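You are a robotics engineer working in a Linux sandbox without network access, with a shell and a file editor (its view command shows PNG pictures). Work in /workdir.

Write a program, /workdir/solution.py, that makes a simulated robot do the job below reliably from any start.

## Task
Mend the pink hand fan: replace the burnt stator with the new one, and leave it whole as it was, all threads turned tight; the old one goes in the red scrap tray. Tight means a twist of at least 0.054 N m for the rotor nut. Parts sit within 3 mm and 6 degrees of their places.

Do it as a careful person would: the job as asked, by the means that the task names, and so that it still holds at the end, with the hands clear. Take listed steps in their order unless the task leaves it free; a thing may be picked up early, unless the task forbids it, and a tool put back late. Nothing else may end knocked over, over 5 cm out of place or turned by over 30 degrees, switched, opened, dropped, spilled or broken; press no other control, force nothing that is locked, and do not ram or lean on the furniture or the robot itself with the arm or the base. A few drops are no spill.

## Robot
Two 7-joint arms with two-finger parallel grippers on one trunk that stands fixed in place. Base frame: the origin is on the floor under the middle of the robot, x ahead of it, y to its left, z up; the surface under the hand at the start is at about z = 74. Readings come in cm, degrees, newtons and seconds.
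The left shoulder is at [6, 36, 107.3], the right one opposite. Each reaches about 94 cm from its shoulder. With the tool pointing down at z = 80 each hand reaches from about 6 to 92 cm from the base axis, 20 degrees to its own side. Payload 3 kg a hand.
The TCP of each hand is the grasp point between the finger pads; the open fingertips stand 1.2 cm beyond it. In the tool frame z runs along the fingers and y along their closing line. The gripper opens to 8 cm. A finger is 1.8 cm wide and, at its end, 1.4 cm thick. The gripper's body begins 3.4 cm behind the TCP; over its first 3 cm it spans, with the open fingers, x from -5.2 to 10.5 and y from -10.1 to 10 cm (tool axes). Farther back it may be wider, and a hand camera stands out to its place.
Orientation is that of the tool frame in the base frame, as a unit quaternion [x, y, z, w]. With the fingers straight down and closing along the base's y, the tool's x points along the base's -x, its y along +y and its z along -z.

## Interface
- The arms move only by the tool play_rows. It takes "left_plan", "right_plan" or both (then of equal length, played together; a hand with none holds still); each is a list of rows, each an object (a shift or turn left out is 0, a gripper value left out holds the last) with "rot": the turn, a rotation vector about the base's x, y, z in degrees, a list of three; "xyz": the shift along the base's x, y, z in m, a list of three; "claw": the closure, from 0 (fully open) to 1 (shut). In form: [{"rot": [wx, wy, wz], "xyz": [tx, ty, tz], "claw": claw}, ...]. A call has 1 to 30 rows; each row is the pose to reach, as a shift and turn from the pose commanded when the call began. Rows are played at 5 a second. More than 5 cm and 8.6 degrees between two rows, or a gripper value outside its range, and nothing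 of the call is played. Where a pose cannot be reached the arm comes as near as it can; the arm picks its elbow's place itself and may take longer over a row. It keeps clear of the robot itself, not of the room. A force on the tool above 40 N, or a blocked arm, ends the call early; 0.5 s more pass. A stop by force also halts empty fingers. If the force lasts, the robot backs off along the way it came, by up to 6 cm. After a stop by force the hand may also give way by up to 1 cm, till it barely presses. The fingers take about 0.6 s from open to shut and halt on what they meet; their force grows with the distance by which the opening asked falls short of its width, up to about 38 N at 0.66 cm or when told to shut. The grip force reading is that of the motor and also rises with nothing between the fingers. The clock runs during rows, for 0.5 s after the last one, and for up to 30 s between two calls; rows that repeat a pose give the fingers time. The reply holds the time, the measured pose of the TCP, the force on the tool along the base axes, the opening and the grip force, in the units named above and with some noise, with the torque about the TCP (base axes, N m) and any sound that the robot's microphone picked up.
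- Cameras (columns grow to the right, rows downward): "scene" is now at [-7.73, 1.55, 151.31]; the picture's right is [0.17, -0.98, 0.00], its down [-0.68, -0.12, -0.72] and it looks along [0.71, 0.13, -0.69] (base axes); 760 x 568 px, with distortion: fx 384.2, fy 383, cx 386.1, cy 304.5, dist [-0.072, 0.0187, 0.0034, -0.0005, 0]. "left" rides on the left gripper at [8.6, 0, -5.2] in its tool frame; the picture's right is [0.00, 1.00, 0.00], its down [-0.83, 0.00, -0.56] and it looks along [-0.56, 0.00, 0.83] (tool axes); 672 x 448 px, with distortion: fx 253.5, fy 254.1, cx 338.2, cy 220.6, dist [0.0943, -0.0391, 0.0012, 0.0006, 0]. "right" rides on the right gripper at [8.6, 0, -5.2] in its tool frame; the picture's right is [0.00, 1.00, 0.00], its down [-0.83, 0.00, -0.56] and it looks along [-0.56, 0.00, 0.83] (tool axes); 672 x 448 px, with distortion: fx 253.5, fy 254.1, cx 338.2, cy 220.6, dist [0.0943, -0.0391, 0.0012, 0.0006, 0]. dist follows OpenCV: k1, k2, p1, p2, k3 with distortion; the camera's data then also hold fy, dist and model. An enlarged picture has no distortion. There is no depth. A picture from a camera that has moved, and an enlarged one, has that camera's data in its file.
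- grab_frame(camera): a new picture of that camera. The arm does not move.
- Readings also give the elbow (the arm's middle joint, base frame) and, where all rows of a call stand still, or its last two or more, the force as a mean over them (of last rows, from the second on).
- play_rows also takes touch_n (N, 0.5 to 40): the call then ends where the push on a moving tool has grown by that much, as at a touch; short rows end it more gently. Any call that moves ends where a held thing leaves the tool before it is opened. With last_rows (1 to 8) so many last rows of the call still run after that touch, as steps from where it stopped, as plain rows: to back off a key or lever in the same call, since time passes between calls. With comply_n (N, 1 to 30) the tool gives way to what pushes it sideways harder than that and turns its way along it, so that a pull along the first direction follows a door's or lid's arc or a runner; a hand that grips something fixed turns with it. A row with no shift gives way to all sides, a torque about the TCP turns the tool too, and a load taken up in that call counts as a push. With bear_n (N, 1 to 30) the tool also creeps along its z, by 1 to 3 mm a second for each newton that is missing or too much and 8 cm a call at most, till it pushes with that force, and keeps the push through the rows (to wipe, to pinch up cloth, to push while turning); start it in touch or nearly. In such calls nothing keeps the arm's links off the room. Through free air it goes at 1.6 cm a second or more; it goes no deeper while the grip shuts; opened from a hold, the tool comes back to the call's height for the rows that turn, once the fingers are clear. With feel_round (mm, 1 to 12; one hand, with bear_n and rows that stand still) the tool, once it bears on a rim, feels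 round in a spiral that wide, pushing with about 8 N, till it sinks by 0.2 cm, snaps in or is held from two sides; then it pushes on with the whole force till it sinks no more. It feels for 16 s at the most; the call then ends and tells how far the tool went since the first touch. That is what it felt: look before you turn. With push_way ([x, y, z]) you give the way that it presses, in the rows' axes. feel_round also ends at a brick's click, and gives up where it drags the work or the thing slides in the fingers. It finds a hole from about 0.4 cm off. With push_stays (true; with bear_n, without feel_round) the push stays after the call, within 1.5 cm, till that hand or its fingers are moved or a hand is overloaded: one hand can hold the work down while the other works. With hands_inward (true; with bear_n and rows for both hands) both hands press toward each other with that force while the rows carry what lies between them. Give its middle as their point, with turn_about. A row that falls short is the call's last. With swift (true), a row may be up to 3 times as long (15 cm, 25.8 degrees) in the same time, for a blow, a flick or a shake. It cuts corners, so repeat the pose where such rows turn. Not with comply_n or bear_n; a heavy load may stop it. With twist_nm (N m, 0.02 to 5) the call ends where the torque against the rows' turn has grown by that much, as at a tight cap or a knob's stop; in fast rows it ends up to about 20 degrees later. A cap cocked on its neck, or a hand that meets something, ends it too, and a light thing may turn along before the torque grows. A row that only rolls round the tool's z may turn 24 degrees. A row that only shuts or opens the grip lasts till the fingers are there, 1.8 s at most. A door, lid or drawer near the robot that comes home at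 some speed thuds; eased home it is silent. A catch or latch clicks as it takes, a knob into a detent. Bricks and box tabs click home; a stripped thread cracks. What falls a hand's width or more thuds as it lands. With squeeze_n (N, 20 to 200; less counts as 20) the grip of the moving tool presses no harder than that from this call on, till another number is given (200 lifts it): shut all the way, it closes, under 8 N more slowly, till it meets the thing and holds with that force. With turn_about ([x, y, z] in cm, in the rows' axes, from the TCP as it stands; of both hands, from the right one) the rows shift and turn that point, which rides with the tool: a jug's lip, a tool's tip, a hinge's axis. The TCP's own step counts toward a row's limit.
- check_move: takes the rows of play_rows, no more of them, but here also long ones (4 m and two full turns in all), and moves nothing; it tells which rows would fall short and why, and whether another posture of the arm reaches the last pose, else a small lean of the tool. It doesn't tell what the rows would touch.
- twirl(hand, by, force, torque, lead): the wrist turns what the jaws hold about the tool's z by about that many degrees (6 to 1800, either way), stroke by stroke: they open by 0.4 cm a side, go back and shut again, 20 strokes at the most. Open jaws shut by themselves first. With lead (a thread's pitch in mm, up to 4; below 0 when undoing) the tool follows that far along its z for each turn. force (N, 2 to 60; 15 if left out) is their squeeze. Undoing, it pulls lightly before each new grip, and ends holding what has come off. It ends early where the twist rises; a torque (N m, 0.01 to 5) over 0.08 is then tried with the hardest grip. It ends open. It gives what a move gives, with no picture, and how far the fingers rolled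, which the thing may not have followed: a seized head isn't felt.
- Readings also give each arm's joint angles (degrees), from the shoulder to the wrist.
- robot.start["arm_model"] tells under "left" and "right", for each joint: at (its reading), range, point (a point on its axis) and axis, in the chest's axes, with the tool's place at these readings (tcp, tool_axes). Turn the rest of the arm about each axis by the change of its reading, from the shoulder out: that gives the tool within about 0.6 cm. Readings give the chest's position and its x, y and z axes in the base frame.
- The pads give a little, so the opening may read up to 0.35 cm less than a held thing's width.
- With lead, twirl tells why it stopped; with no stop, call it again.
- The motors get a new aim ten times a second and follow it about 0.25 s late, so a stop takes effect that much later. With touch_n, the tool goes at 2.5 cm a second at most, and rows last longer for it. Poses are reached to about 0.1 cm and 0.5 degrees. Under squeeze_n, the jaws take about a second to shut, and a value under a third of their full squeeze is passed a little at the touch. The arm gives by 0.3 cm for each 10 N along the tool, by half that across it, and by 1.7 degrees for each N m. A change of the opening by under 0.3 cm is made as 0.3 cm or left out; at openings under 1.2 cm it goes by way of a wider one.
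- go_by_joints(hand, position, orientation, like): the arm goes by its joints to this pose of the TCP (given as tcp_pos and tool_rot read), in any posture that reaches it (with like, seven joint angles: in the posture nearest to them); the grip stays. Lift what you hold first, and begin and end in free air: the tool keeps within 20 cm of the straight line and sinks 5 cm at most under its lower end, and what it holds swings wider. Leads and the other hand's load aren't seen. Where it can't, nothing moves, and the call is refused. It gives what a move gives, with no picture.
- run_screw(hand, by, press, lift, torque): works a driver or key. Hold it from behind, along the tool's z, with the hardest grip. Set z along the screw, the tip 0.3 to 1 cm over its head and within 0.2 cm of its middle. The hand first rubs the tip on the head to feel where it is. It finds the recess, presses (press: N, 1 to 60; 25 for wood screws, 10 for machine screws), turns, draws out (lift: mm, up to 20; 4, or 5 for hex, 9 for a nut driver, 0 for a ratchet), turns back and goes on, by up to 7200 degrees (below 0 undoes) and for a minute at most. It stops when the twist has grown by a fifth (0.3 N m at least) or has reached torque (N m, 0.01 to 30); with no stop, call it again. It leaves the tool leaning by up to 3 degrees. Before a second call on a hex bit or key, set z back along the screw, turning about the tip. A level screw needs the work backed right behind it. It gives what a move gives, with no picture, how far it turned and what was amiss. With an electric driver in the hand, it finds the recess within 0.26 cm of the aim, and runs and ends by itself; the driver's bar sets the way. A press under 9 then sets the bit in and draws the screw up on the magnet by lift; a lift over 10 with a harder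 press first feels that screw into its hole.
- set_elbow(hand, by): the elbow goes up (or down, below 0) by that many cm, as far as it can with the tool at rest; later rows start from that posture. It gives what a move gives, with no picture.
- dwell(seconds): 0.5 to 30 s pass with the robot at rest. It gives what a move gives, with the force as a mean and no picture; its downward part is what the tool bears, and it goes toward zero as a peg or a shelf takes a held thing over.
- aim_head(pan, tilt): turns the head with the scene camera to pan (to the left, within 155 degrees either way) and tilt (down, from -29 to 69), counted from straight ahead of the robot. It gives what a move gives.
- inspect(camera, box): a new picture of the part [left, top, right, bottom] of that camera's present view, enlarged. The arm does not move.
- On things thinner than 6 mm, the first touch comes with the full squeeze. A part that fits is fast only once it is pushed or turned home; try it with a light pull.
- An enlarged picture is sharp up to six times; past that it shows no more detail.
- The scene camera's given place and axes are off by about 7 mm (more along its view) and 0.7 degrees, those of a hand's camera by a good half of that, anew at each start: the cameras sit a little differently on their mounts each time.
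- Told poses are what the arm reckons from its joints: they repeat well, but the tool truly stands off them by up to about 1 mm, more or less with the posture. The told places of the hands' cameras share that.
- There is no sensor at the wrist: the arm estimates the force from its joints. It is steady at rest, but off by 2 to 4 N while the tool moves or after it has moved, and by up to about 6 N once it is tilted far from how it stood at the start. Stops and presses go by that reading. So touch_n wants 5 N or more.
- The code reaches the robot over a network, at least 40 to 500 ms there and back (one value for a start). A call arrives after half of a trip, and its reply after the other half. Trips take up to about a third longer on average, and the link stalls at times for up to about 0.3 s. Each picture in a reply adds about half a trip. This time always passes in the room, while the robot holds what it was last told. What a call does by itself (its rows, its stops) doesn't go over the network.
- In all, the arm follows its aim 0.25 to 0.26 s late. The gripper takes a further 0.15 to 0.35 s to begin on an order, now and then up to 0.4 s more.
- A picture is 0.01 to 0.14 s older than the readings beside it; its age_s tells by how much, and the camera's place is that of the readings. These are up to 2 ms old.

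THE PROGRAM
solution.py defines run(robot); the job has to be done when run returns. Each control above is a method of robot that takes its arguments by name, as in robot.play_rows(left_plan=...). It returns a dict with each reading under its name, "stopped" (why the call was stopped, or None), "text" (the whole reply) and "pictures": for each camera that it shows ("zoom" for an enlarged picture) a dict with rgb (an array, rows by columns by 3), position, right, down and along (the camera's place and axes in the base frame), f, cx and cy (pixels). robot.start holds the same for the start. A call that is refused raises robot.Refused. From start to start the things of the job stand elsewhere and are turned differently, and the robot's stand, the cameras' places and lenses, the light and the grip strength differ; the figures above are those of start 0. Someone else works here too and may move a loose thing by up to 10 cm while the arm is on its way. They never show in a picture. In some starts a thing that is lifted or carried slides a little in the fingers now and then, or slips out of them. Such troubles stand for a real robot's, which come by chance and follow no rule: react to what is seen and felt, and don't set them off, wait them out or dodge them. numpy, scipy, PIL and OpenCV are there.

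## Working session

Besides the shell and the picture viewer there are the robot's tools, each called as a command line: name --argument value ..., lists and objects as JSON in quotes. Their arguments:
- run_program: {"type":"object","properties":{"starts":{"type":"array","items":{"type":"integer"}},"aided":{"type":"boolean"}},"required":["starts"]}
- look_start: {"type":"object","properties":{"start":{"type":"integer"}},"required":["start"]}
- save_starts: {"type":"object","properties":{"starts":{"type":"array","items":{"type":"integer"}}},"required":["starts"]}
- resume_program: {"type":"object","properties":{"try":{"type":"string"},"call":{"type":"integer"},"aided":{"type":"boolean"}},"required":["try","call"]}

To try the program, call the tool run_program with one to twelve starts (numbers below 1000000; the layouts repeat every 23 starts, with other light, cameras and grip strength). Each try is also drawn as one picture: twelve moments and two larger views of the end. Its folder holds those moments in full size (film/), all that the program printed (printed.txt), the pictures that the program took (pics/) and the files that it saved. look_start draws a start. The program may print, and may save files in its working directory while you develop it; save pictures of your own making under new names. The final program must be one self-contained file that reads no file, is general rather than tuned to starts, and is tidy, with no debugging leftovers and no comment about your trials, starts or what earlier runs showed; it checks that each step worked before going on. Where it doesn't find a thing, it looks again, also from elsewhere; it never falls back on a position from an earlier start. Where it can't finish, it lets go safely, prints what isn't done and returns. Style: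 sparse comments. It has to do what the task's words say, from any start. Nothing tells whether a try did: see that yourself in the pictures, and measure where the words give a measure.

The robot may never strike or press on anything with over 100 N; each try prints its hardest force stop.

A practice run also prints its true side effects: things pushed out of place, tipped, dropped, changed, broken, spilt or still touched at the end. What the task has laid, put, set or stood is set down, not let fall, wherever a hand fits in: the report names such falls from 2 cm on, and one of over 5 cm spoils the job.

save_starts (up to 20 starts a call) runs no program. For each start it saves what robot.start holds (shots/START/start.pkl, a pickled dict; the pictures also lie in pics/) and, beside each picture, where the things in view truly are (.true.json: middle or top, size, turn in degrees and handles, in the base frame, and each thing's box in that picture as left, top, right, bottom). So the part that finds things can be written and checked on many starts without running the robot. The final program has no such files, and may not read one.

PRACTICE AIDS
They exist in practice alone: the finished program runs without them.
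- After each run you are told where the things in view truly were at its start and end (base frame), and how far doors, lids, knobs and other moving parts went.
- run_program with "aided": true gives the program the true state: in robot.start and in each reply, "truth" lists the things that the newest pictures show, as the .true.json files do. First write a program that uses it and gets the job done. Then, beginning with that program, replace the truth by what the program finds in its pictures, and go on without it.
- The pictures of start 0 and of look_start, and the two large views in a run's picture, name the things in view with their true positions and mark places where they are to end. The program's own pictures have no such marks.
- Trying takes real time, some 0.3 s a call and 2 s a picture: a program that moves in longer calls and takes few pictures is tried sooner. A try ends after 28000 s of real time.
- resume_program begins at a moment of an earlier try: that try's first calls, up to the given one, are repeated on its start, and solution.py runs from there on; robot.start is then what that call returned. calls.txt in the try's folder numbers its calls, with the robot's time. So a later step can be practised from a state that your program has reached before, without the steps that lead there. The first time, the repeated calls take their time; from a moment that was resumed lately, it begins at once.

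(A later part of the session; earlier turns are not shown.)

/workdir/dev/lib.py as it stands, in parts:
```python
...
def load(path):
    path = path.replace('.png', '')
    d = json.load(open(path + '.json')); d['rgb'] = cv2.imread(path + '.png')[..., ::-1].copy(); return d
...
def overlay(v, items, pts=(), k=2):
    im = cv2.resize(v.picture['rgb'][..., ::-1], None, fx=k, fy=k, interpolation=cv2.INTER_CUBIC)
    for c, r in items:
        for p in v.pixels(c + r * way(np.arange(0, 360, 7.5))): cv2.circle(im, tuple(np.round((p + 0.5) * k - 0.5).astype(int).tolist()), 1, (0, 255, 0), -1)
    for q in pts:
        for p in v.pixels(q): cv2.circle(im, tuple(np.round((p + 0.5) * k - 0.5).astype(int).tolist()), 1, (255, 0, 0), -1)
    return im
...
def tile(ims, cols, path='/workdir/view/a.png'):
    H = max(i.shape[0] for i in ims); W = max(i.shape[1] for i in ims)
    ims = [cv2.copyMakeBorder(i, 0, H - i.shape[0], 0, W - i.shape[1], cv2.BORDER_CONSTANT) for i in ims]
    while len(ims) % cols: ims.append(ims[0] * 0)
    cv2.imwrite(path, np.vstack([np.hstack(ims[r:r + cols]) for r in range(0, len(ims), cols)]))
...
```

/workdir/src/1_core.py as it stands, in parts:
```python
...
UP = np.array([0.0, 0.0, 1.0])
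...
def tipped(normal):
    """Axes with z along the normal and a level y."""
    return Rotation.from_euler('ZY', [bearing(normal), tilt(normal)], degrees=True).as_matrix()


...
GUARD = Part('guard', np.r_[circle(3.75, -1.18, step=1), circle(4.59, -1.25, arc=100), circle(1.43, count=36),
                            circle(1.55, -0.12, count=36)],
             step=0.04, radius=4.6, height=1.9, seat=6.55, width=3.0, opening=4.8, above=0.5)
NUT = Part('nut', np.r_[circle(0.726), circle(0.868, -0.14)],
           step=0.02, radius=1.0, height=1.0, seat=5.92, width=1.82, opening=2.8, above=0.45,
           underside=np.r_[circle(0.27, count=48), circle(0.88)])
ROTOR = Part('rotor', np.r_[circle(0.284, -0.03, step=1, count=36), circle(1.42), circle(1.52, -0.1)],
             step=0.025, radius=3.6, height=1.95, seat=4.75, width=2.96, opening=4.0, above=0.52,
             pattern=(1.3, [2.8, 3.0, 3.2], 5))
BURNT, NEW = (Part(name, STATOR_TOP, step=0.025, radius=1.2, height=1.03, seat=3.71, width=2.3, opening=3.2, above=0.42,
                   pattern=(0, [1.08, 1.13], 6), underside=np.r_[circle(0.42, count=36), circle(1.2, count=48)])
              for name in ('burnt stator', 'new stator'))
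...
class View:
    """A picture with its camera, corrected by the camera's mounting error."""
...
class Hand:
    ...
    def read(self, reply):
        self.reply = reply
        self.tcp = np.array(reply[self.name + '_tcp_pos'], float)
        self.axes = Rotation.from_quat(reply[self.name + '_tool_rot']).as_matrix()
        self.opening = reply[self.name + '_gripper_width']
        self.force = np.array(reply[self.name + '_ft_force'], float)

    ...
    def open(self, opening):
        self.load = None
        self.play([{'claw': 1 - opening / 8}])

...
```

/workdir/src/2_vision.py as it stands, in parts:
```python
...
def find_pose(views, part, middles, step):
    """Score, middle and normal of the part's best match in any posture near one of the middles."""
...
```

```bash
cd /workdir && cat src/4_job.py | head -420
```

```text
CROSSING_Z = BENCH + 10


class Bench:
    """What stands where, and how the hands get about, find loose parts, take them and set them down."""

    def __init__(self, robot):
        self.robot = robot
        self.hands = [Hand(robot, 'left'), Hand(robot, 'right')]
        self.worker, self.holder = self.hands
        self.axis = self.heading = self.tray = None
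        self.fixed, self.overviews = [], []
        self.fitted = [BURNT, ROTOR, NUT, GUARD]
        self.lies, self.marks, self.twist = {}, {}, dict.fromkeys(self.fitted + [NEW], 0.0)

    def fixture(self):
        back = -way(self.heading)
        return [post(self.axis, 4.65, RIM_Z + 0.1, bore=4.0), post(self.axis, 5.4, BENCH + 2.8, bore=4.0),
                post(self.axis, 4.6, BASKET_Z), post(self.axis, 1.1, NEW.seat - NEW.height),
                Block(self.axis + 8.7 * back, self.heading, 4.4, 2.6, LABEL_Z + 0.1),
                Block(self.axis + 4.2 * back, self.heading, 11.4, 7.1, BENCH + 0.85)]

    def blocks(self, without=None, shaft=True):
        if self.axis is None:
            return []
        blocks = self.fixed + self.fixture() + [post(self.axis, 0.3, SHAFT_TOP)] * shaft
        if self.tray:
            middle, long = self.tray
            for b, out, half in zip((0, 90, 180, 270), (6.2, 4.7) * 2, (5, 6.5) * 2):
                blocks.append(Block(middle + out * way(long + b), long + b, 0.35, half, BENCH + 3))
        for part, top in {**{p: at(self.axis, p.seat) for p in self.fitted}, **self.lies}.items():
            if part is not without:
                blocks += [post(top, part.width / 2, top[2]), post(top, part.radius, top[2] - 0.75)]
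        return blocks

    def travel(self, hand, point, yaw, lean=0.0):
        """Rise, cross over clear of everything, and come down to the point. A load is kept low."""
        top = max(CROSSING_Z, min(max(point[2], hand.aim[2]), CROSSING_Z + 4))
        here = np.r_[at(hand.aim, max(top, hand.aim[2])), hand.angles]
        there = np.r_[at(point, max(top, point[2])), yaw, lean, 0]
        detours = [[], [np.r_[there[:3], here[3:]]], [np.r_[here[:3], there[3:]]]]
        if self.axis is not None:
            inward = at(self.axis - 12 * way(self.heading), top + 2)
            detours.append([np.r_[inward, here[3:]], np.r_[inward, there[3:]]])
        blocks = self.blocks()

        def room(poses):
            return min(min(hand_clearance(p[:3], attitude(*p[3:]), hand.opening, self.fixed), 1.5)
                       + 5 * min(hand.spare_reach(p[:3], attitude(*p[3:])) - 0.1, 0) for p in poses)

        poses = max((path([here, here, *detour, there], 2 if hand.load else 3.5) for detour in detours), key=room)
        poses[:, 2] = np.maximum(lowest_clear(hand, poses, blocks), 0 if hand.load else poses[:, 2])
        if hand.follow(path([np.r_[hand.aim, hand.angles], poses[0], *poses, poses[-1], np.r_[point, there[3:]]], 3.6)):
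            raise hand.held_up()

    def rest(self, hand):
        place = np.array([42, 44 * hand.side, BENCH + 26])
        if np.linalg.norm(hand.aim - place) > 1:
            self.travel(hand, place, 0)

    def use(self, hand):
        """Get the other hand out of the way and this one's camera ready."""
        self.rest(self.holder if hand is self.worker else self.worker)
        if hand.error is NO_ERROR:
            self.calibrate(hand, at(self.axis - LABEL_TO_AXIS * way(self.heading), LABEL_Z), self.heading)

    def find_fan(self):
        found = find_fixture(View(self.robot.start['pictures']['scene']))
        for hand in self.hands:
            self.rest(hand)
        for pan, tilt in ((0, 45), (20, 45), (-20, 45), (0, 58)):
            if found:
                break
            self.robot.aim_head(pan=pan, tilt=tilt)
            found = find_fixture(View(self.robot.grab_frame(camera='scene')['pictures']['scene']))
        if not found:
            raise Trouble('the fan is not to be seen')
        return found

    def calibrate(self, hand, label, heading):
        """Find the hand camera's mounting error from views of the label; returns the label's place and turn."""
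        hand.open(8)
        for shift, height in ((0, 12), (-4, 15), (4, 15)):
            self.travel(hand, label + shift * way(heading) + height * UP, heading)
            seen = Sighting(hand.zoom(label, 6), LABEL, label, 5, 1.6, heading + np.arange(-12, 13, 4), 0.07)
            if seen.share > 0.7:
                break
        else:
            raise Trouble('the label on the fan is not to be seen')
        label, heading = at(seen.centre, LABEL_Z), seen.turn
        sightings = []
        for turn, height in ((0, 12), (0, 4), (-90, 4), (-180, 4), (-180, 12), (-135, 8), (-45, 8), (45, 6)):
            hand.go(label + height * UP, heading + turn * hand.side)
            seen = Sighting(View(hand.zoom(label, 3).picture), LABEL, label, 2.2, 1.6, [heading], 0.045)
            if seen.share > 0.7:
                sightings.append(seen)
            if len(sightings) >= 5:
                hand.error, label, scatter = mounting_error(sightings)
                if scatter < 0.06:
                    return label, np.median([s.turn for s in sightings])
        raise Trouble(f'the {hand.name} camera gives no steady view of the fan')

    def survey(self):
        label, heading = self.find_fan()
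        self.worker, self.holder = sorted(self.hands, key=lambda h: apart(h.shoulder, label))
        hand = self.worker
        label, self.heading = self.calibrate(hand, label, heading)
        self.axis, self.marks[NEW] = label + LABEL_TO_AXIS * way(self.heading), self.heading + 30
        for back, turn in ((1, -180), (3, 0)):
            hand.go(at(self.axis - back * way(self.heading), BENCH + 22), self.heading + turn * hand.side)
            self.overviews.append(hand.look())
        leaflet = find_leaflet(self.overviews[1], self.axis, self.heading)
        if leaflet:
            foot, back, half = leaflet
            self.fixed.append(Block(foot + 9.7 * way(back), back, 10, max(44 - half, half), BENCH + 27, slope=0.35))
        peg = find_box(self.overviews[1], self.axis, 30, BENCH + 0.4, lambda rgb: blueness(rgb) > 0.3, 25)
        if peg:
            self.fixed += [Block(*peg, 2.6, 2.6, BENCH + 0.5), post(peg[0], 0.5, BENCH + 1.2)]
        self.seek_tray(self.axis, self.overviews[::-1])
        self.seek(NEW, self.axis, self.overviews)

    def sight(self, hand, part, near, within, depth=0.02, step=None):
        size = np.abs(part.outline[:, 0]).max()
        view = hand.zoom(near + part.outline[:, 2].min() * UP, size + within + depth / 2 + 0.3)
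        return Sighting(view, part.outline, near, within, depth, step=step or part.step)

    def hover(self, hand, point, height, turn=0):
        """Take the hand above the point, or as near to that as it comes with ease."""
        stand, toward = at(point, BENCH + height), bearing(point - hand.shoulder)
        yaw = toward + turn * hand.side
        for _ in range(60):
            if hand.spare_reach(stand, attitude(yaw)) > 1 and hand_clearance(stand, attitude(yaw), 8, self.fixed) > 3:
                break
            stand = stand - way(toward)
        with suppress(Trouble):
            self.travel(hand, stand, yaw)

    def looks_around(self, hand, near, views=()):
        """The given views, then new ones from above the place and from all over the bench."""
        yield from views
        stands = [np.array([x, y, 0.0]) for x in (50, 70) for y in (-24, 0, 24)]
        for stand in [near] + sorted(stands, key=lambda s: apart(s, near)):
            for turn in (0, -160):
                self.hover(hand, stand, 20, turn)
                yield hand.look()

    def seek_tray(self, near, views=()):
        for view in self.looks_around(self.worker, near, views):
            self.tray = find_tray(view, near, 42)
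            if self.tray:
                return
        raise Trouble('the scrap tray is not to be found')

    def seek(self, part, near, views=()):
        """Find the part, and unless it stands on the mat or sits on the thread, stand it on the mat."""
        self.lies.pop(part, None)
        for _ in range(8):
            middle, normal = self.scour(part, near, views)
            top = middle + normal * part.height / 2
            on_thread = part is NUT and apart(top, self.axis) < 0.3 and top[2] < NUT_START + 0.2
            if tilt(normal) < 12 and (on_thread or top[2] < BENCH + part.height + 0.2):
                self.lies[part] = top
                return
            near, views = self.set_upright(part, middle, normal), ()
        raise Trouble(f'the {part.name} will not stand upright')

    def scour(self, part, near, views):
        """Look on the mat, then on the fixture, then farther afield; returns the part's middle and normal."""
        hand, refuted = self.worker, []
        self.use(hand)
        hand.open(8)
        by_fixture = not views and clearance(at(near, BENCH), self.fixture()) < 6
        for count, view in enumerate(self.looks_around(hand, near, views)):
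            for lump in lumps(view, near, part):
                sight = lump + np.arange(0, 6, 0.5)[:, None] * (view.origin - lump) / (view.origin - lump)[2]
                if lump[0] > 35 and clearance(sight, self.blocks()).min() > 0.3 and all(apart(lump, r) > 2 for r in refuted):
                    found = self.identify(part, lump) or self.examine(part, lump, 2.5)
                    if found:
                        return found
                    refuted.append(lump)
            if by_fixture and count in (1, 3):
                found = self.examine(part, near if count == 1 else self.axis - 3 * way(self.heading), 5 + count)
                if found:
                    return found
        raise Trouble(f'the {part.name} is not to be found')

    def identify(self, part, near):
        """A quick look whether the part stands upright on the mat there."""
        self.hover(self.worker, near, 15)
        seen = self.sight(self.worker, part, at(near, BENCH + part.height), 1.5, step=1.3 * part.step)
        return (seen.centre - part.height / 2 * UP, UP) if seen.share > 0.45 else None

    def examine(self, part, near, within):
        """Look from three sides whether the part lies about there in any posture."""
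        hand, step, views = self.worker, part.width / 8, []
        for turn in (0, -90, -180):
            self.hover(hand, near, 13, turn)
            views.append(hand.zoom(at(near, BENCH + 2), within + 0.5 + part.radius / 2))
        middles = np.concatenate([grid(at(near, z), within, step).reshape(-1, 3)
                                  for z in np.arange(BENCH + part.height / 2, BENCH + 7.5, step)])
        room = np.minimum(clearance(middles, self.blocks(shaft=False)), middles[:, 2] - BENCH)
        resting = (room > part.height / 2 - 0.4) & (room < min(part.radius, 2.6) + 0.3)
        score, middle, normal = find_pose(views, part, middles[resting], step)
        return (middle, normal) if score > 0.35 else None

    def set_upright(self, part, middle, normal):
        """Take the part as it lies, tip it as far toward upright as the hand can, and set it on the mat."""
        plans = {hand: plan_righting(hand, part, middle, normal, self.blocks()) for hand in self.hands}
        hand = max(plans, key=lambda h: plans[h][0] + 0.5 * (h is self.worker))
        merit, point, yaw, lean, last = plans[hand]
        if merit < -30:
            raise Trouble(f'the {part.name} lies where the fingers cannot get at it')
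        self.use(hand)
        hand.open(part.width + 0.6)
        self.travel(hand, at(point, max(point[2] + 4, BENCH + 8)), yaw, lean)
        if not self.close_on(hand, part, point):
            return middle
        hand.hang = part.radius + 1.5
        self.lift(hand, SHAFT_TOP + hand.hang - point[2])
        self.park(hand, lean=last)
        return self.lies.pop(part)

    def free_spots(self, part, hands):
        """Bare places on the mat for the part's top: beside the fan and well within reach of the hands first."""
        spots = grid(at(self.axis, BENCH), 36, 2).reshape(-1, 3)
        reach = np.min([hand.spare_reach(spots + 2 * UP, attitude(0)) for hand in hands], axis=0)
        aside = np.abs((spots - self.axis) @ way(self.heading + 90))
        good = (clearance(spots, self.blocks(without=part)) > part.radius + 3.5) & (apart(spots, self.tray[0]) > 9)
        disc = np.concatenate([r * way(np.arange(0, 360, 30)) for r in (0.5, part.radius / 2 + 1, part.radius + 2)])
        good &= np.any([is_mat(view.sample(spots[:, None] + disc)).all(1) for view in self.overviews], axis=0) & (reach > 2)
        cost = apart(spots, self.axis + 4 * self.worker.side * way(self.heading + 90)) + 2 * np.maximum(10 - reach, 0) + 20 * (aside < 12)
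        return spots[good][np.argsort(cost[good])][:60] + part.height * UP

    def put_down(self, hand, spot, yaw, lean):
        part = hand.load
        point = grip_point(spot, part, yaw, lean)
        self.travel(hand, at(point, BENCH + hand.hang + 3.2), yaw, lean)
        if not hand.lower(point[2] - 0.8, step=0.2):
            raise Trouble(f'the {part.name} met nothing to stand on')
        hand.open(part.opening)
        self.twist[part] += yaw
        hand.go(hand.aim + 4 * UP, step=2)

    def park(self, hand, taker=None, lean=None):
        """Set the held part on the mat where the taker can fetch it."""
        part, yaw, lean = hand.load, hand.angles[0], hand.angles[1] if lean is None else lean
        spots = self.free_spots(part, [hand, taker or self.worker])
        if len(spots):
            _, spot, yaw, lean = plan_grip(hand, part, spots, self.blocks(), yaw, leans=[lean])
        if not len(spots) or spot is None:
            raise Trouble(f'there is no room for the {part.name}')
        self.put_down(hand, spot, yaw, lean)
        self.lies[part] = spot

    def fetch(self, hand, part):
        """Get the loose part upright into the hand, by way of a nearer place if it lies awkwardly."""
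        for _ in range(10):
            blocks = self.blocks(without=part)
            plans = {h: plan_grip(h, part, [self.lies[part]], blocks, self.heading) for h in self.hands}
            taker = max(plans, key=lambda h: plans[h][0] + (h is hand))
            merit, _, yaw, lean = plans[taker]
            if merit == -np.inf:
                raise Trouble(f'the {part.name} lies out of reach')
            self.use(taker)
            if self.pick(taker, part, yaw, lean):
                if taker is hand and not lean:
                    return
                self.park(taker, hand)
        raise Trouble(f'the {part.name} could not be picked up')

    def pick(self, hand, part, yaw, lean):
        spot = at(self.lies[part], BENCH + part.height)
        hand.open(part.opening + 2)
        self.travel(hand, at(grip_point(spot, part, yaw, lean), spot[2] + 5), yaw, lean)
        seen = self.sight(hand, part, spot, 1.0)
        if seen.share < 0.35:
            self.seek(part, spot)
            return False
        self.lies[part] = seen.centre
        if apart(seen.centre, spot) > 0.6:
            return False
        if part in self.marks:
            turned = bright_bearing(seen.view, seen.centre, *part.pattern) - self.marks[part]
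            self.twist[part] += wrap(turned - self.twist[part], 360 / part.pattern[2])
        point = grip_point(seen.centre, part, yaw, lean)
        hand.go(at(point, hand.aim[2]), opening=part.opening)
        if not self.close_on(hand, part, point):
            return False
        del self.lies[part]
        self.lift(hand)
        return True

    def close_on(self, hand, part, point, squeeze=20):
        """Come down on the part with open fingers and grip it."""
        hand.move(point, step=0.4, touch_n=6)
        if hand.tcp[2] < point[2] + 0.3 and hand.grip(part, squeeze):
            return True
        hand.open(part.width + 0.8)
        hand.move(hand.aim + 3 * UP, step=1)
        return False

    def lift(self, hand, by=2.0):
        self.twist[hand.load] -= hand.angles[0]
        hand.go(hand.aim + by * UP, step=0.4)

    def in_hand(self):
        """Measure where the held part sits between the fingers; returns the height of its top."""
        hand, part = self.worker, self.worker.load
        seen = self.sight(hand, part, hand.tcp + hand.axes @ hand.held, 0.5, depth=0.45)
        if seen.share > 0.25:
            hand.held = (seen.centre - hand.tcp) @ hand.axes
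        return (hand.tcp + hand.axes @ hand.held)[2]


class Repair(Bench):
    """The work on the fan."""

    def __init__(self, robot):
        super().__init__(robot)
        self.handle_held = False
        self.nut_out = 0

    def find_axis(self):
        """Measure the basket's rim from above."""
        hand, near = self.worker, at(self.axis, RIM_Z)
        self.use(hand)
        for height, turn in ((13, 0), (15, 0), (14, -160)):
            self.travel(hand, at(near, BENCH + height), self.heading + turn * hand.side)
            hand.open(6.5)
            if GUARD in self.fitted:
                seen = self.sight(hand, GUARD, at(near, GUARD.seat), 0.8)
            else:
                seen = Sighting(hand.zoom(near, 5.3), RIM, near, 0.7, 0.08, step=0.04)
            if seen.share > 0.3:
                self.axis = seen.centre
                if self.fitted[-1:] == [NUT] and ROTOR not in self.marks:
                    self.marks[ROTOR] = bright_bearing(seen.view, at(self.axis, ROTOR.seat), *ROTOR.pattern)
                return
        raise Trouble('the fan is not where it was')

    def take_hold(self):
        """The other hand presses the handle into the nest, behind the button."""
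        hand, ahead = self.holder, way(self.heading)
        point = at(self.axis - 8.7 * ahead, LABEL_Z + 1.3)
        self.travel(self.worker, at(self.axis, BENCH + 14), self.heading - 180 * self.worker.side)
        hand.go(point - 5 * ahead + 22 * hand.side * way(self.heading + 90) + 14 * UP, self.heading, 70, -180 * hand.side, opening=0)
        self.handle_held = True
        hand.go(point - 5 * ahead + 5 * UP)
        hand.go(point + 1.2 * UP, step=2)
        if not hand.lower(point[2] - 0.7):
            raise Trouble('the handle is not where it was')
        hand.play([{}] * 10, bear_n=27, push_way=[0, 0, -1], push_stays=True)

    def let_go(self):
        hand, ahead = self.holder, way(self.heading)
        hand.move(hand.aim + 2.5 * UP, step=0.7)
        hand.go(hand.aim - 5 * ahead + 3 * UP)
        hand.go(hand.aim + 22 * hand.side * way(self.heading + 90) + 9 * UP)
        self.handle_held = False
        self.rest(hand)

    def grip_fitted(self, part, yaw, top, squeeze=20):
        hand = self.worker
        hand.go(at(self.axis, max(top + 2.5, SHAFT_TOP + 2.2)), yaw, opening=part.opening, step=2)
        if not self.close_on(hand, part, at(self.axis, top + part.above), squeeze):
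            raise Mishap(f'the {part.name} could not be gripped', self.axis)

    def release(self, part):
        """Open the fingers round a part on the fan and draw them out of the basket."""
        self.worker.open(part.opening)
        self.worker.move(at(self.worker.aim, BENCH + 10), step=1.2)

    def seated(self, part, slack=0.22):
        hand = self.worker
        hand.open(6.5)
        for rise in (0, 2):
            hand.go(at(self.axis, BENCH + 10 + rise))
            seen = self.sight(hand, part, at(self.axis, part.seat), 0.6, depth=0.6)
            if seen.share > 0.35 and abs(seen.centre[2] - part.seat) < slack:
                return True
        return False

    def insist(self, step, part):
        """Do a step with a part; after a mishap find the part again and start the step anew."""
        place = None
        for _ in range(8):
            try:
                if place is not None:
                    self.recover(part, place)
                return step(part)
            except Mishap as mishap:
                print(f'Trying again: {mishap}.')
                place = mishap.place
        raise Trouble(f'the {part.name} keeps going astray')

    def recover(self, part, place):
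        for hand in self.hands:
            if hand.load:
                self.park(hand)
                return
            if hand.aim[2] < BENCH + 10:
                hand.move(at(hand.aim, BENCH + 10), step=1.2)
        if part in self.fitted:
            self.fitted.remove(part)
        if part is BURNT and self.scrapped():
            return
        self.seek(part, place)
        if apart(self.lies[part], self.axis) < 1:
            self.nut_out = np.clip((self.lies.pop(NUT)[2] - NUT.seat) / PITCH * 360 + 1080, 0, THREAD)
            self.fitted.append(NUT)

    def pop_guard(self):
        """Pull the guard slowly out of its catches, with the handle held, and leave it lying on the basket."""
        hand = self.worker
        self.find_axis()
        self.take_hold()
        for pull, step in ((0.9, 0.035), (1.1, 0.035), (1.2, 0.07), (1.2, 0.1)):
            try:
                self.grip_fitted(GUARD, hand.angles[0], GUARD.seat, squeeze=35)
```

```bash
cd /workdir && sed -n 420,650p src/4_job.py
```

```text
                self.grip_fitted(GUARD, hand.angles[0], GUARD.seat, squeeze=35)
                start = hand.aim
                hand.move(start + pull * UP, step=step)
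                free = hand.heard('pop')
                hand.lower(start[2], step=0.1)
            except Mishap:
                free = hand.heard('pop')
            self.release(GUARD)
            if free:
                break
            self.let_go()
            self.find_axis()
            self.take_hold()
        self.let_go()
        if not free:
            raise Trouble('the guard does not come loose')

    def stroke(self, start, end, squeeze=20):
        """Regrip the nut and turn it from the yaw start to the yaw end, following the thread."""
        hand = self.worker
        heights = NUT.seat + NUT.above + PITCH / 360 * np.clip([self.nut_out, self.nut_out + end - start], 0, THREAD)
        if abs(hand.angles[0] - start) > 1 or not hand.load:
            hand.open(NUT.opening)
            hand.go(at(self.axis, heights[0]), start)
            if not hand.grip(NUT, squeeze):
                raise Mishap('the nut could not be gripped', self.axis)
        hand.go(at(self.axis, heights[1]), end)
        self.nut_out += end - start

    def nut_holds(self):
        """Lift the gripped nut a little and see whether the fan comes along."""
        hand, near = self.worker, at(self.axis, RIM_Z + 0.2)
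        hand.go(hand.aim + 0.6 * UP, step=0.2)
        holds = Sighting(hand.zoom(near, 5.3), RIM, near, 0.5, 0.5, step=0.04).centre[2] > RIM_Z + 0.2
        if holds:
            hand.go(hand.aim - 0.6 * UP, step=0.2)
        return holds

    def lift_off(self, part):
        """Get the part from the fan into the working hand."""
        hand = self.worker
        self.find_axis()
        if part is NUT:
            low, high = hand.yaw_range(self.axis)
            self.grip_fitted(NUT, low, NUT.seat + PITCH / 360 * min(self.nut_out, THREAD))
            while self.nut_out < THREAD + 60 or self.nut_holds():
                if self.nut_out > 2 * THREAD:
                    raise Trouble('the nut does not come off')
                self.stroke(low, high)
        else:
            self.grip_fitted(part, self.heading, part.seat + 0.1 * (part is GUARD))
        self.fitted.remove(part)
        self.lift(hand)

    def lay_aside(self, part):
        if part in self.fitted:
            self.lift_off(part)
            self.park(self.worker)

    def plan_scrap(self, hand):
        middle, long = self.tray
        spots = np.array([at(middle, BENCH + 0.4 + BURNT.height) + a * way(long) + b * way(long + 90)
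                          for a in np.arange(-4, 4.1) for b in np.arange(-2.5, 2.6, 0.5)])
        return plan_grip(hand, BURNT, spots[np.argsort(apart(spots, middle))], self.blocks(), self.heading, LEANS[::4] + LEANS[3::4])

    def scrapped(self):
        """Whether something dark lies in the tray."""
        hand = max(self.hands, key=lambda h: (h.error is not NO_ERROR, -apart(h.shoulder, self.tray[0])))
        self.use(hand)
        hand.open(8)
        self.hover(hand, self.tray[0] + 5 * way(bearing(self.tray[0] - hand.shoulder)), 16)
        view = hand.look()
        self.tray = find_tray(view, self.tray[0], 24) or self.tray
        return dark_area(view, *self.tray) > 1.5

    def scrap(self, part):
        if part not in self.fitted and part not in self.lies:
            return
        hand = self.worker if self.plan_scrap(self.worker)[0] > -3 else max(self.hands, key=lambda h: self.plan_scrap(h)[0])
        if part in self.fitted:
            self.lift_off(part)
            if hand is not self.worker:
                self.park(self.worker, hand)
        if not hand.load:
            self.fetch(hand, part)
        _, spot, yaw, lean = self.plan_scrap(hand)
        if spot is None:
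            raise Trouble('the tray is out of reach')
        self.put_down(hand, spot, yaw, lean)
        if not self.scrapped():
            raise Mishap('the burnt stator is not in the tray', spot)

    def bring(self, part, period=360):
        """Fetch the part and hold it just over the shaft, turned as it belongs."""
        hand = self.worker
        self.find_axis()
        self.fetch(hand, part)
        self.in_hand()
        low, high = hand.yaw_range(self.axis)
        yaws = np.arange(low + (-self.twist[part] - low) % period, high, period)
        yaw = high if part is NUT else min(yaws if len(yaws) else [self.heading], key=lambda y: abs(y - self.heading))
        above = at(self.axis, SHAFT_TOP + 0.7 + part.height) - attitude(yaw) @ hand.held
        self.travel(hand, above, yaw)
        hand.go(above - 0.25 * UP)

    def slide_on(self, part, end):
        """Lower the held part over the shaft till its top is at the height end, feeling round where it catches."""
        hand = self.worker
        hand.lower(end + hand.held[2] - 0.4, step=0.12)
        for _ in range(3):
            if self.in_hand() < end + 0.22:
                return
            hand.play([{}] * 5, bear_n=8, feel_round=3)
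        if self.in_hand() > end + 0.22 and not (part is NUT and self.nut_holds()):
            raise Mishap(f'the {part.name} does not go on', self.axis)

    def fit(self, part):
        self.bring(part, 60 if part is NEW else 360)
        self.slide_on(part, part.seat)
        self.twist[part] = 0
        self.release(part)
        self.fitted.append(part)
        if not self.seated(part):
            raise Mishap(f'the {part.name} does not sit right', self.axis)

    def screw_on(self, part):
        """Run the nut down till less than half a turn is left."""
        hand = self.worker
        low, high = hand.yaw_range(self.axis)
        if part in self.fitted:
            self.find_axis()
            self.grip_fitted(part, high, part.seat + PITCH / 360 * self.nut_out)
        else:
            self.bring(part)
            self.slide_on(part, NUT_START)
            self.nut_out = THREAD
            self.stroke(high, low)
            if not self.nut_holds():
                raise Mishap('the nut does not take the thread', self.axis)
            self.fitted.append(part)
        while self.nut_out > 170:
            self.stroke(high, max(low, high - self.nut_out + 150))
        self.release(part)

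    def tighten_nut(self):
        """Turn on with the handle held till the pads slide over the nut's lobes and it stays behind."""
        hand = self.worker
        self.find_axis()
        self.take_hold()
        middle = self.heading - 185 * hand.side
        hand.go(at(self.axis, NUT.seat + 2.5), middle + 30, opening=NUT.opening)
        hand.go(at(self.axis, NUT.seat + NUT.above), step=0.5)
        before, still = None, 0
        for _ in range(40):
            self.stroke(middle + 30, middle - 30, squeeze=25)
            hand.open(NUT.opening + 1)
            foot = at(self.axis, ROTOR.seat + 0.05)
            lobes = bright_bearing(hand.zoom(foot, 2), foot, 0, [0.88, 0.92, 0.96, 1.0], 9, arc=60)
            still = still + 1 if before is not None and abs(wrap(lobes - before, 40)) < 6 else 0
            before = lobes
            if still == 2:
                break
        self.release(NUT)
        self.let_go()
        if still < 2 or not self.seated(NUT):
            raise Trouble('the nut does not come tight')

    def snap_on(self, part):
        """Lay the guard on the basket and push it down by its hub till it snaps."""
        hand = self.worker
        self.bring(part)
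        hand.lower(part.seat + hand.held[2] - 0.4, step=0.12)
        self.twist[part] = 0
        self.release(part)
        self.fitted.append(part)
        if not self.seated(part, 0.4):
            raise Mishap('the guard does not sit right', self.axis)
        hand.go(at(self.axis, part.seat + 2.2), opening=0, step=0.4)
        hand.lower(part.seat + 0.7)
        snapped = False
        for _ in range(30):
            stopped = hand.play([{'xyz': [*(1e-4 * hand.force[:2]), -0.0012]}] * 2)
            snapped = hand.heard('snap', 'click')
            if snapped or stopped or hand.force[2] > 35:
                break
        hand.play([{'xyz': [0, 0, rise / 100]} for rise in (0.5, 1, 2, 3, 4)])
        hand.aim = hand.tcp
        if not snapped:
            raise Mishap('the guard does not snap home', self.axis)
        if not self.seated(part):
            raise Trouble('the guard does not sit right')

    def stand_back(self):
        """Set down what is still held and take both hands away."""
        for hand in (self.holder, self.worker):
            try:
                if hand is self.holder and self.handle_held:
                    self.let_go()
                if hand.load in self.fitted:
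                    self.release(hand.load)
                elif hand.load:
                    self.park(hand)
                self.rest(hand)
            except (Trouble, self.robot.Refused) as trouble:
                print(f'While standing back: {trouble}.')


def run(robot):
    job = Repair(robot)
    steps = [('find the fan, the tray and the new stator', job.survey),
             ('loosen the guard', job.pop_guard),
             ('take off the guard', job.insist, job.lay_aside, GUARD),
             ('take off the nut', job.insist, job.lay_aside, NUT),
             ('take off the rotor', job.insist, job.lay_aside, ROTOR),
             ('scrap the burnt stator', job.insist, job.scrap, BURNT),
             ('fit the new stator', job.insist, job.fit, NEW),
             ('fit the rotor', job.insist, job.fit, ROTOR),
             ('screw on the nut', job.insist, job.screw_on, NUT),
             ('tighten the nut', job.tighten_nut),
             ('snap on the guard', job.insist, job.snap_on, GUARD)]
    for index, (_, step, *arguments) in enumerate(steps):
        try:
            step(*arguments)
        except (Trouble, robot.Refused) as trouble:
            print(f'Stopped: {trouble}. Not done: {"; ".join(s[0] for s in steps[index:])}.')
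            break
    else:
        print('The fan is mended.')
    job.stand_back()
```

```bash
cd /workdir && for f in dev/build.sh dev/hook.py dev/xbad.py dev/xdrop.py dev/mk.sh dev/bad.sh dev/sum.sh dev/lg.sh dev/lib.py; do echo "=== $f"; cat $f; done; ls runs | tail -12; ls runs/042*
```

```text
=== dev/build.sh
#!/bin/sh
cd /workdir && cat src/*.py > solution.py
if [ "$1" != "final" ]; then cat dev/hook.py $1 >> solution.py; fi
python -c "import ast;ast.parse(open('/workdir/solution.py').read())"
=== dev/hook.py


# ---- development hook ----
import functools, traceback
np.set_printoptions(precision=2, suppress=True, linewidth=200)
_S = {'depth': 0, 'truth': {}, 't': 0, 'n': 0}
_NAMES = {'guard': 'front guard', 'nut': 'rotor nut', 'rotor': 'white rotor', 'burnt stator': 'burnt stator', 'new stator': 'new stator'}


def _say(*a):
    with open('log.txt', 'a') as f: print(f"[{_S['n']:4d} {_S['t']:6.1f}]" + ' ' * _S['depth'], *a, file=f)


def _fmt(a):
    if isinstance(a, (Part, Hand)): return a.name
    if isinstance(a, (float, np.floating)): return f'{a:.2f}'
    if isinstance(a, Sighting): return f'<{a.centre} share {a.share:.2f} score {a.score:.2f}>'
    if isinstance(a, View): return 'view'
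    if isinstance(a, (list, tuple)): return '(' + ', '.join(_fmt(x) for x in a) + ')'
    return str(a)


def _true(name):
    t = _S['truth'].get(name)
    if not t: return ''
    top = np.array(t['centre']) + [0, 0, t['size'][2] / 2]
    return f"true {top} yaw {t.get('yaw')} tilt {t.get('tilt')}"


class _Robot:
    def __init__(self, r):
        self._r, self.start, self.Refused = r, r.start, r.Refused
        self.resumed = "arm_model" not in r.start
        for t in r.start.get('truth', []): _S['truth'][t['name']] = t

    def __getattr__(self, k):
        f = getattr(self._r, k)
        def call(**kw):
            out = f(**kw)
            _S['n'] += 1; _S['t'] = out.get('time', _S['t'])
            for t in out.get('truth', []): _S['truth'][t['name']] = t
            heard = [l for l in out['text'].split('\n') if 'heard' in l]
            why = (out.get('stopped') or '').split('; the commanded')[0].replace('the force on the tool changed by as much as was asked', 'touch')
            if why or heard:
                h = 'left' if 'left_plan' in kw or kw.get('hand') == 'left' else 'right'
                _say('  !', why[:140], heard or '', out.get(h + '_tcp_pos'), out.get(h + '_ft_force'))
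            return out
        return call


import pickle, os
_SAVED = {}


class _P(pickle.Pickler):
    def persistent_id(self, o):
        if isinstance(o, Part): return ('part', o.name)
        if isinstance(o, _Robot): return ('robot',)
        if isinstance(o, type) and globals().get(o.__name__) is o: return ('cls', o.__name__)
        if o is NO_ERROR: return ('noerr',)
        if isinstance(o, View):
            if id(o) not in _SAVED:
                _SAVED[id(o)] = (f'view{len(_SAVED)}.pkl', o)
                pickle.dump((o.picture, o.origin, o.axes), open(_SAVED[id(o)][0], 'wb'))
            return ('view', _SAVED[id(o)][0])


def _load(robot, folder, n):
    class U(pickle.Unpickler):
        def persistent_load(self, k):
            if k[0] == 'part': return {p.name: p for p in (GUARD, NUT, ROTOR, BURNT, NEW)}[k[1]]
            if k[0] == 'robot': return robot
            if k[0] == 'cls': return globals()[k[1]]
            if k[0] == 'noerr': return NO_ERROR
            pic, origin, axes = pickle.load(open(f'/workdir/runs/{folder}/{k[1]}', 'rb'))
            v = View(pic); v.origin, v.axes = origin, axes
            return v
    _S['n'] = n
    job = U(open(f'/workdir/runs/{folder}/state{n}.pkl', 'rb')).load()
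    for h in job.hands: h.__dict__.setdefault('hang', 0)
    return job


def _dump(job):
    for h in job.hands: h.reply = {k: v for k, v in h.reply.items() if k not in ('pictures', 'truth')}
    if not os.path.exists(f"state{_S['n']}.pkl"): _P(open(f"state{_S['n']}.pkl", 'wb')).dump(job)


def _wrap(cls, name, enter=True):
    f = getattr(cls, name)
    @functools.wraps(f)
    def g(self, *a, **k):
        if enter: _say(name, *[_fmt(x) for x in a]); _dump(self)
        _S['depth'] += 1
        try:
            out = f(self, *a, **k)
        except Exception as e:
            if not getattr(e, 'told', 0): _say('raised', type(e).__name__, e); e.told = 1
            raise
        finally:
            _S['depth'] -= 1
        extra = ''
        if name == 'sight': extra = a[1].name + ' ' + _true(_NAMES[a[1].name])
        if name == 'find_axis': extra = f'{self.axis} ' + _true('pink hand fan')
        if name == 'survey': extra = f'{self.worker.name} axis {self.axis} head {self.heading:.1f} err {self.worker.error} tray {self.tray} fixed {[(b.centre[:2], round(b.heading), round(b.width, 1)) for b in self.fixed]}'
        if name == 'in_hand': extra = f'held {self.worker.held}'
        if name == 'slide_on': extra = f'tcp {self.worker.tcp} f {self.worker.force}'
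        if name in ('examine', 'identify'): extra = _true(_NAMES[a[0].name])
        if name == 'grip': extra = f'{self.opening} tcp {self.tcp}'
        if out is not None or extra: _say('=', name, _fmt(out) if out is not None else '', extra)
        return out
    setattr(cls, name, g)


for _c in (Bench, Repair):
    for _n in [n for n in vars(_c) if not n.startswith('_') and n not in ('blocks', 'fixture', 'travel', 'free_spots', 'stroke', 'rest', 'looks_around', 'use', 'hover', 'release', 'lift', 'insist', 'put_down', 'close_on', 'grip_fitted') and callable(getattr(_c, n))]:
        _wrap(_c, _n, enter=_n not in ('sight', 'find_axis', 'in_hand', 'seated', 'nut_holds', 'plan_scrap', 'scrapped'))
_fp, _pr = find_pose, plan_righting


def find_pose(views, part, middles, step):
    out = _fp(views, part, middles, step)
    _say('pose', f'{out[0]:.2f}', out[1], f'tilt {tilt(out[2]):.0f} to {bearing(out[2]):.0f}')
    pickle.dump(dict(part=part.name, views=[(v.picture, v.origin, v.axes) for v in views], middles=middles, step=step, truth=_S['truth'].get(_NAMES[part.name])), open(f"pose{_S['n']}.pkl", 'wb'))
    return out


def plan_righting(*a):
    out = _pr(*a); _say('righting', a[0].name, _fmt(out)); return out
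_run = run


def run(robot):
    try:
        globals().get('experiment', _run)(_Robot(robot))
    except Exception as e:
        _say(traceback.format_exc())
        print('EXC', type(e).__name__, e, [f.name for f in traceback.extract_tb(e.__traceback__) if f.name not in ('g', 'run')])
    T = _S['truth']
    if 'pink hand fan' in T:
        f = T['pink hand fan']; ax = np.array(f['centre']) + 4.15 * way(f['yaw'] + 90)
        _say('FINAL', ' | '.join(f"{k[:9]} {np.round(np.array(T[k]['centre']) - at(ax, 0), 1)} {T[k]['yaw'] - f['yaw']:.0f} t{T[k]['tilt']}" for k in _NAMES.values() if k in T))
    _say('END')
=== dev/xbad.py

def experiment(robot):
    job = _load(robot, FOLDER, N0)
    hand = job.worker
    rng = np.random.default_rng(SEED)
    for part, kind in PLAN:
        _say('CASE', part.name, kind)
        try:
            job.fetch(hand, part)
            b = rng.uniform(0, 360)
            if kind in ('mat', 'flip'):
                spots = job.free_spots(NUT, [hand]); target = spots[rng.integers(10)]; z = 81.5 if kind == 'mat' else 77.5
            elif kind == 'plate': target = job.axis + rng.uniform(-9, -4) * way(0) + rng.choice([-1, 1]) * rng.uniform(4.5, 7) * way(90); z = 81.8
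            elif kind == 'edge': target = job.axis + rng.uniform(5, 9) * way(rng.choice([-1, 1]) * rng.uniform(50, 150)); z = 82.6
            else: target = job.axis + rng.uniform(0.5, 3) * way(b); z = 82.6 if part.radius > 2 else 81.6
            v = (1.8 if kind == 'mat' else 0.4) * way(b + 90)
            hand.go(at(hand.aim, 84)); hand.go(at(target - 4 * v, 84), 0); hand.go(at(target - 4 * v, z), lean=-50 if kind == 'flip' else 0)
            if kind == 'flip': hand.go(at(hand.aim, 79), lean=-70)
            hand.load = None
            hand.play([{'xyz': (k * v / 100).tolist(), 'claw': 1.0 if k < 3 else 1 - (part.width + 0.7) / 8} for k in range(1, 7)])
            hand.aim = hand.tcp
            place = hand.tcp
            hand.go(at(hand.aim, 86), lean=0)
            job.recover(part, place)
            robot.grab_frame(camera=hand.name)
            _say('RESULT', part.name, kind, job.lies.get(part), _true(_NAMES[part.name]), _true('pink hand fan'))
        except Trouble as t:
            _say('RESULT', part.name, kind, 'FAILED', t, _true(_NAMES[part.name]), _true('pink hand fan'))
            print('failed', part.name, kind, t)
            return
=== dev/xdrop.py

# drop injector
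_D = {'count': {}, 'rng': None, 'p': 0.7, 'limit': 1, 'phase': None}
_play = Hand.play
_travel = Bench.travel


def _tr(self, hand, *a, **k):
    _D['carry'] = (hand.load.name, len(self.fitted), BURNT in self.fitted) if hand.load else None
    try:
        return _travel(self, hand, *a, **k)
    finally:
        _D['carry'] = None
Bench.travel = _tr


def _pl(self, rows, **o):
    key = _D.get('carry')
    if self.load and key and len(rows) > 5 and _D['count'].get(key, 0) < _D['limit'] and _D['rng'].random() < _D['p']:
        _D['count'][key] = _D['count'].get(key, 0) + 1
        cut = int(_D['rng'].integers(0, len(rows) - 2))
        part = self.load
        rows = [dict(r) for r in rows[:cut + 4]]
        for r in rows[cut:]: r['claw'] = 1 - (part.width + 0.6) / 8
        self.read(self.robot.play_rows(**{self.name + '_plan': rows}))
        self.read(self.robot.play_rows(**{self.name + '_plan': [{}] * 3 + [{'claw': 1.0}] * 3}))
        self.load = None
        self.aim, self.aim_axes = self.tcp, self.axes
        self.robot.grab_frame(camera='scene')
        _say('DROP', part.name, 'hand', self.tcp, _true(_NAMES[part.name]))
        raise Mishap(f'the {part.name} slipped out of the fingers', self.tcp)
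    return _play(self, rows, **o)
Hand.play = _pl


def experiment(robot):
    _D['rng'] = np.random.default_rng(int(robot.start['pictures']['scene']['rgb'].astype(np.int64).sum()))
    _run(robot)
=== dev/mk.sh
#!/bin/sh
# mk.sh xfile folder regex [extra python]
cd /workdir
n=$(grep -E "$3" runs/$2/log.txt | head -1 | cut -c2-5 | tr -d ' ')
{ echo; echo "FOLDER, N0 = '$2', $n"; echo "$4"; cat $1; } > /tmp/x.py
dev/build.sh /tmp/x.py; echo call $n
=== dev/bad.sh
#!/bin/sh
f=${1:-$(ls /workdir/runs | tail -1)}
/workdir/dev/lg.sh $f . END | grep -E "CASE|RESULT|pose|righting|raised|Traceback|Error|= examine|= identify|DROP|heard|limit|left the|Trying|FINAL|File " | sed 's/= examine ([^)]*)/ex/; s/= examine/ex NONE/; s/= identify ([^)]*)/id OK/; s/= identify/id/' | cut -c1-${2:-170}
=== dev/sum.sh
#!/bin/sh
# sum.sh prefix : odd events of a batch
for f in /workdir/runs/$1_start*; do echo "== $(basename $f)"; dev/lg.sh $(basename $f) . END | awk '/= survey/{s=1} s' | grep -E "raised|seek |left the tool|FINAL|felt|feel|= pick False|= seated False|= identify|DROP|Traceback|heard: (thud|crack)|stopped" | cut -c1-${2:-200}; done
=== dev/lg.sh
#!/bin/sh
# lg.sh folder from-regex [to-regex]
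sed -n "/$2/,/${3:-Traceback}/p" /workdir/runs/$1/log.txt | sed -e 's/ stopped in row/ r/; s/ (left hand): touch//; s/ (right hand): touch//; s/ score [0-9.]*//; s/^\[ *\([0-9]*\) *\([0-9]*\)[.0-9]*\]/\1 \2/' | sed 's/  */ /g' | grep -v "= bring\|= pick True" | cut -c1-230
=== dev/lib.py
import sys, json, glob, time
for _f in sorted(glob.glob('/workdir/src/*.py')): exec(compile(open(_f).read(), _f, 'exec'))
np.set_printoptions(precision=3, suppress=True, linewidth=200)
def load(path):
    path = path.replace('.png', '')
    d = json.load(open(path + '.json')); d['rgb'] = cv2.imread(path + '.png')[..., ::-1].copy(); return d
def true0(s):
    return {t['name']: t for f in glob.glob(f'/workdir/shots/{s % 23}/pics/*.true.json') for t in json.load(open(f))['things']}
def overlay(v, items, pts=(), k=2):
    im = cv2.resize(v.picture['rgb'][..., ::-1], None, fx=k, fy=k, interpolation=cv2.INTER_CUBIC)
    for c, r in items:
        for p in v.pixels(c + r * way(np.arange(0, 360, 7.5))): cv2.circle(im, tuple(np.round((p + 0.5) * k - 0.5).astype(int).tolist()), 1, (0, 255, 0), -1)
    for q in pts:
        for p in v.pixels(q): cv2.circle(im, tuple(np.round((p + 0.5) * k - 0.5).astype(int).tolist()), 1, (255, 0, 0), -1)
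    return im
def planim(v, c, half, n=500):
    return np.nan_to_num(v.sample(grid(np.array(c, float), half, 2 * half / n)))[::-1, ::-1, ::-1].astype(np.uint8).copy()
def tile(ims, cols, path='/workdir/view/a.png'):
    H = max(i.shape[0] for i in ims); W = max(i.shape[1] for i in ims)
    ims = [cv2.copyMakeBorder(i, 0, H - i.shape[0], 0, W - i.shape[1], cv2.BORDER_CONSTANT) for i in ims]
    while len(ims) % cols: ims.append(ims[0] * 0)
    cv2.imwrite(path, np.vstack([np.hstack(ims[r:r + cols]) for r in range(0, len(ims), cols)]))
import pickle, re, os
def state(folder, n=None):
    if n is None: n = max(int(f.split('state')[-1][:-4]) for f in glob.glob(f'/workdir/runs/{folder}/state*.pkl'))
    class U(pickle.Unpickler):
        def persistent_load(self, k):
            if k[0] == 'part': return {p.name: p for p in (GUARD, NUT, ROTOR, BURNT, NEW)}[k[1]]
            if k[0] == 'robot': return None
            if k[0] == 'cls': return globals()[k[1]]
            if k[0] == 'noerr': return NO_ERROR
            pic, origin, axes = pickle.load(open(f'/workdir/runs/{folder}/{k[1]}', 'rb'))
            v = View(pic); v.origin, v.axes = origin, axes
            return v
    return U(open(f'/workdir/runs/{folder}/state{n}.pkl', 'rb')).load()
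def pic(folder, n, error=NO_ERROR):
    return View(load(glob.glob(f'/workdir/runs/{folder}/pics/{n:03d}_*.png')[0]), error)
def tcp_of(view, hand):
    axes = view.told @ hand.mount[1].T
    return np.array(view.picture['position']) - axes @ hand.mount[0], axes
def picpath(folder, n):
    calls = [int(l.split()[0]) for l in open(f'/workdir/runs/{folder}/calls.txt') if l[0].isdigit() and l.split()[-1] in ('inspect', 'grab_frame')]
    files = sorted((f for f in glob.glob(f'/workdir/runs/{folder}/pics/*.png') if '/000_' not in f), key=lambda f: int(f.split('/')[-1].split('_')[0]))
    return files[calls.index(n) - len(calls)]
def pic(folder, n, error=NO_ERROR):
    return View(load(picpath(folder, n)), error)
037_start131
037_start132
037_start133
037_start134
037_start135
037_start136
037_start137
038_start137
039_start137
040_start137
041_start137
042_start137
calls.txt
film
film.png
log.txt
pics
pose153.pkl
pose192.pkl
printed.txt
solution.py
state130.pkl
state142.pkl
state147.pkl
state153.pkl
state158.pkl
state163.pkl
state166.pkl
state169.pkl
state181.pkl
state186.pkl
state192.pkl
view0.pkl
view1.pkl
view2.pkl
view3.pkl
```

```bash
cd /workdir && cat > dev/pp.py <<'EOF'
exec(open('/workdir/dev/lib.py').read())
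PARTS = {p.name: p for p in (GUARD, NUT, ROTOR, BURNT, NEW)}
def loadpose(f):
    d = pickle.load(open(f, 'rb')); views = []
    for p, o, a in d['views']:
        v = View(p); v.origin, v.axes = o, a; views.append(v)
    return PARTS[d['part']], views, d['middles'], d['step'], d['truth']
def draw(views, part, middle, normal, k=1):
    ax = tipped(normal)
    pts = [middle + (part.outline[:, :3] + part.height / 2 * UP) @ ax.T]
    if part.underside is not None: pts.append(middle + (part.underside[:, :3] + part.height / 2 * UP) @ (ax * [1, -1, -1]).T)
    return [overlay(v, [], pts, k=k) for v in views]
if __name__ == '__main__':
    f = sys.argv[1]
    part, views, middles, step, truth = loadpose(f)
    print(truth, len(middles), np.linalg.norm(middles - truth['centre'], axis=1).min())
    t = time.time(); s, m, n = find_pose(views, part, middles, step); print(s, m, n, time.time() - t)
    tile(draw(views, part, m, n), 3)
EOF
python dev/pp.py runs/042_start137/pose192.pkl; dev/bad.sh 042_start137
```

```text
{'name': 'white rotor', 'centre': [70.5, 6.8, 80.4], 'size': [7.1, 7.2, 2.0], 'yaw': -95.0, 'tilt': 8, 'foot_top_z': [78.7, 82.0]} 10778 0.25243811122731297
0.5051637975181021 [67.737  3.302 77.621] [-0.343 -0.939  0.   ] 3.415984630584717
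130 0 CASE guard edge
153 324 pose 0.50 [67.48 -0.23 77.69] tilt 46 to -105
153 324 ex true [67.4 -0.3 78.7] yaw -80.0 tilt 47
153 324 righting left (-1.21, [67.2 -1.3 78.77], -104.74, -45, 1.20)
153 324 righting right (-1.36, [67.23 -1.2 79.05], 75.26, 30, -16.20)
168 370 id OK true [71.1 31.8 76. ] yaw -88.0 tilt 0
169 370 RESULT guard edge [71.13 31.8 75.92] true [71.1 31.8 76. ] yaw -88.0 tilt 0 true [64.9 5.9 79.6] yaw -91.0 tilt 0
169 370 CASE rotor basket
192 417 pose 0.51 [67.74 3.3 77.62] tilt 90 to -110
192 417 ex true [70.5 6.8 81.4] yaw -95.0 tilt 8
192 417 righting left (-inf, None, 0, 0, 0)
192 417 righting right (-inf, None, 0, 0, 0)
192 417 raised Trouble the rotor lies where the fingers cannot get at it
192 417 RESULT rotor basket FAILED the rotor lies where the fingers cannot get at it true [70.5 6.8 81.4] yaw -95.0 tilt 8 true [64.7 6. 79.6] yaw -89.0 tilt 0
192 417 FINAL front gua [ 2.3 25.7 75. ] 1 t0 | rotor nut [ 2.3 13.7 74.5] 156 t0 | white rot [ 1.7 0.7 80.4] -6 t8 | burnt sta [ -2.3 -25.2 74.9] -31 t0 | new stato [-20
```

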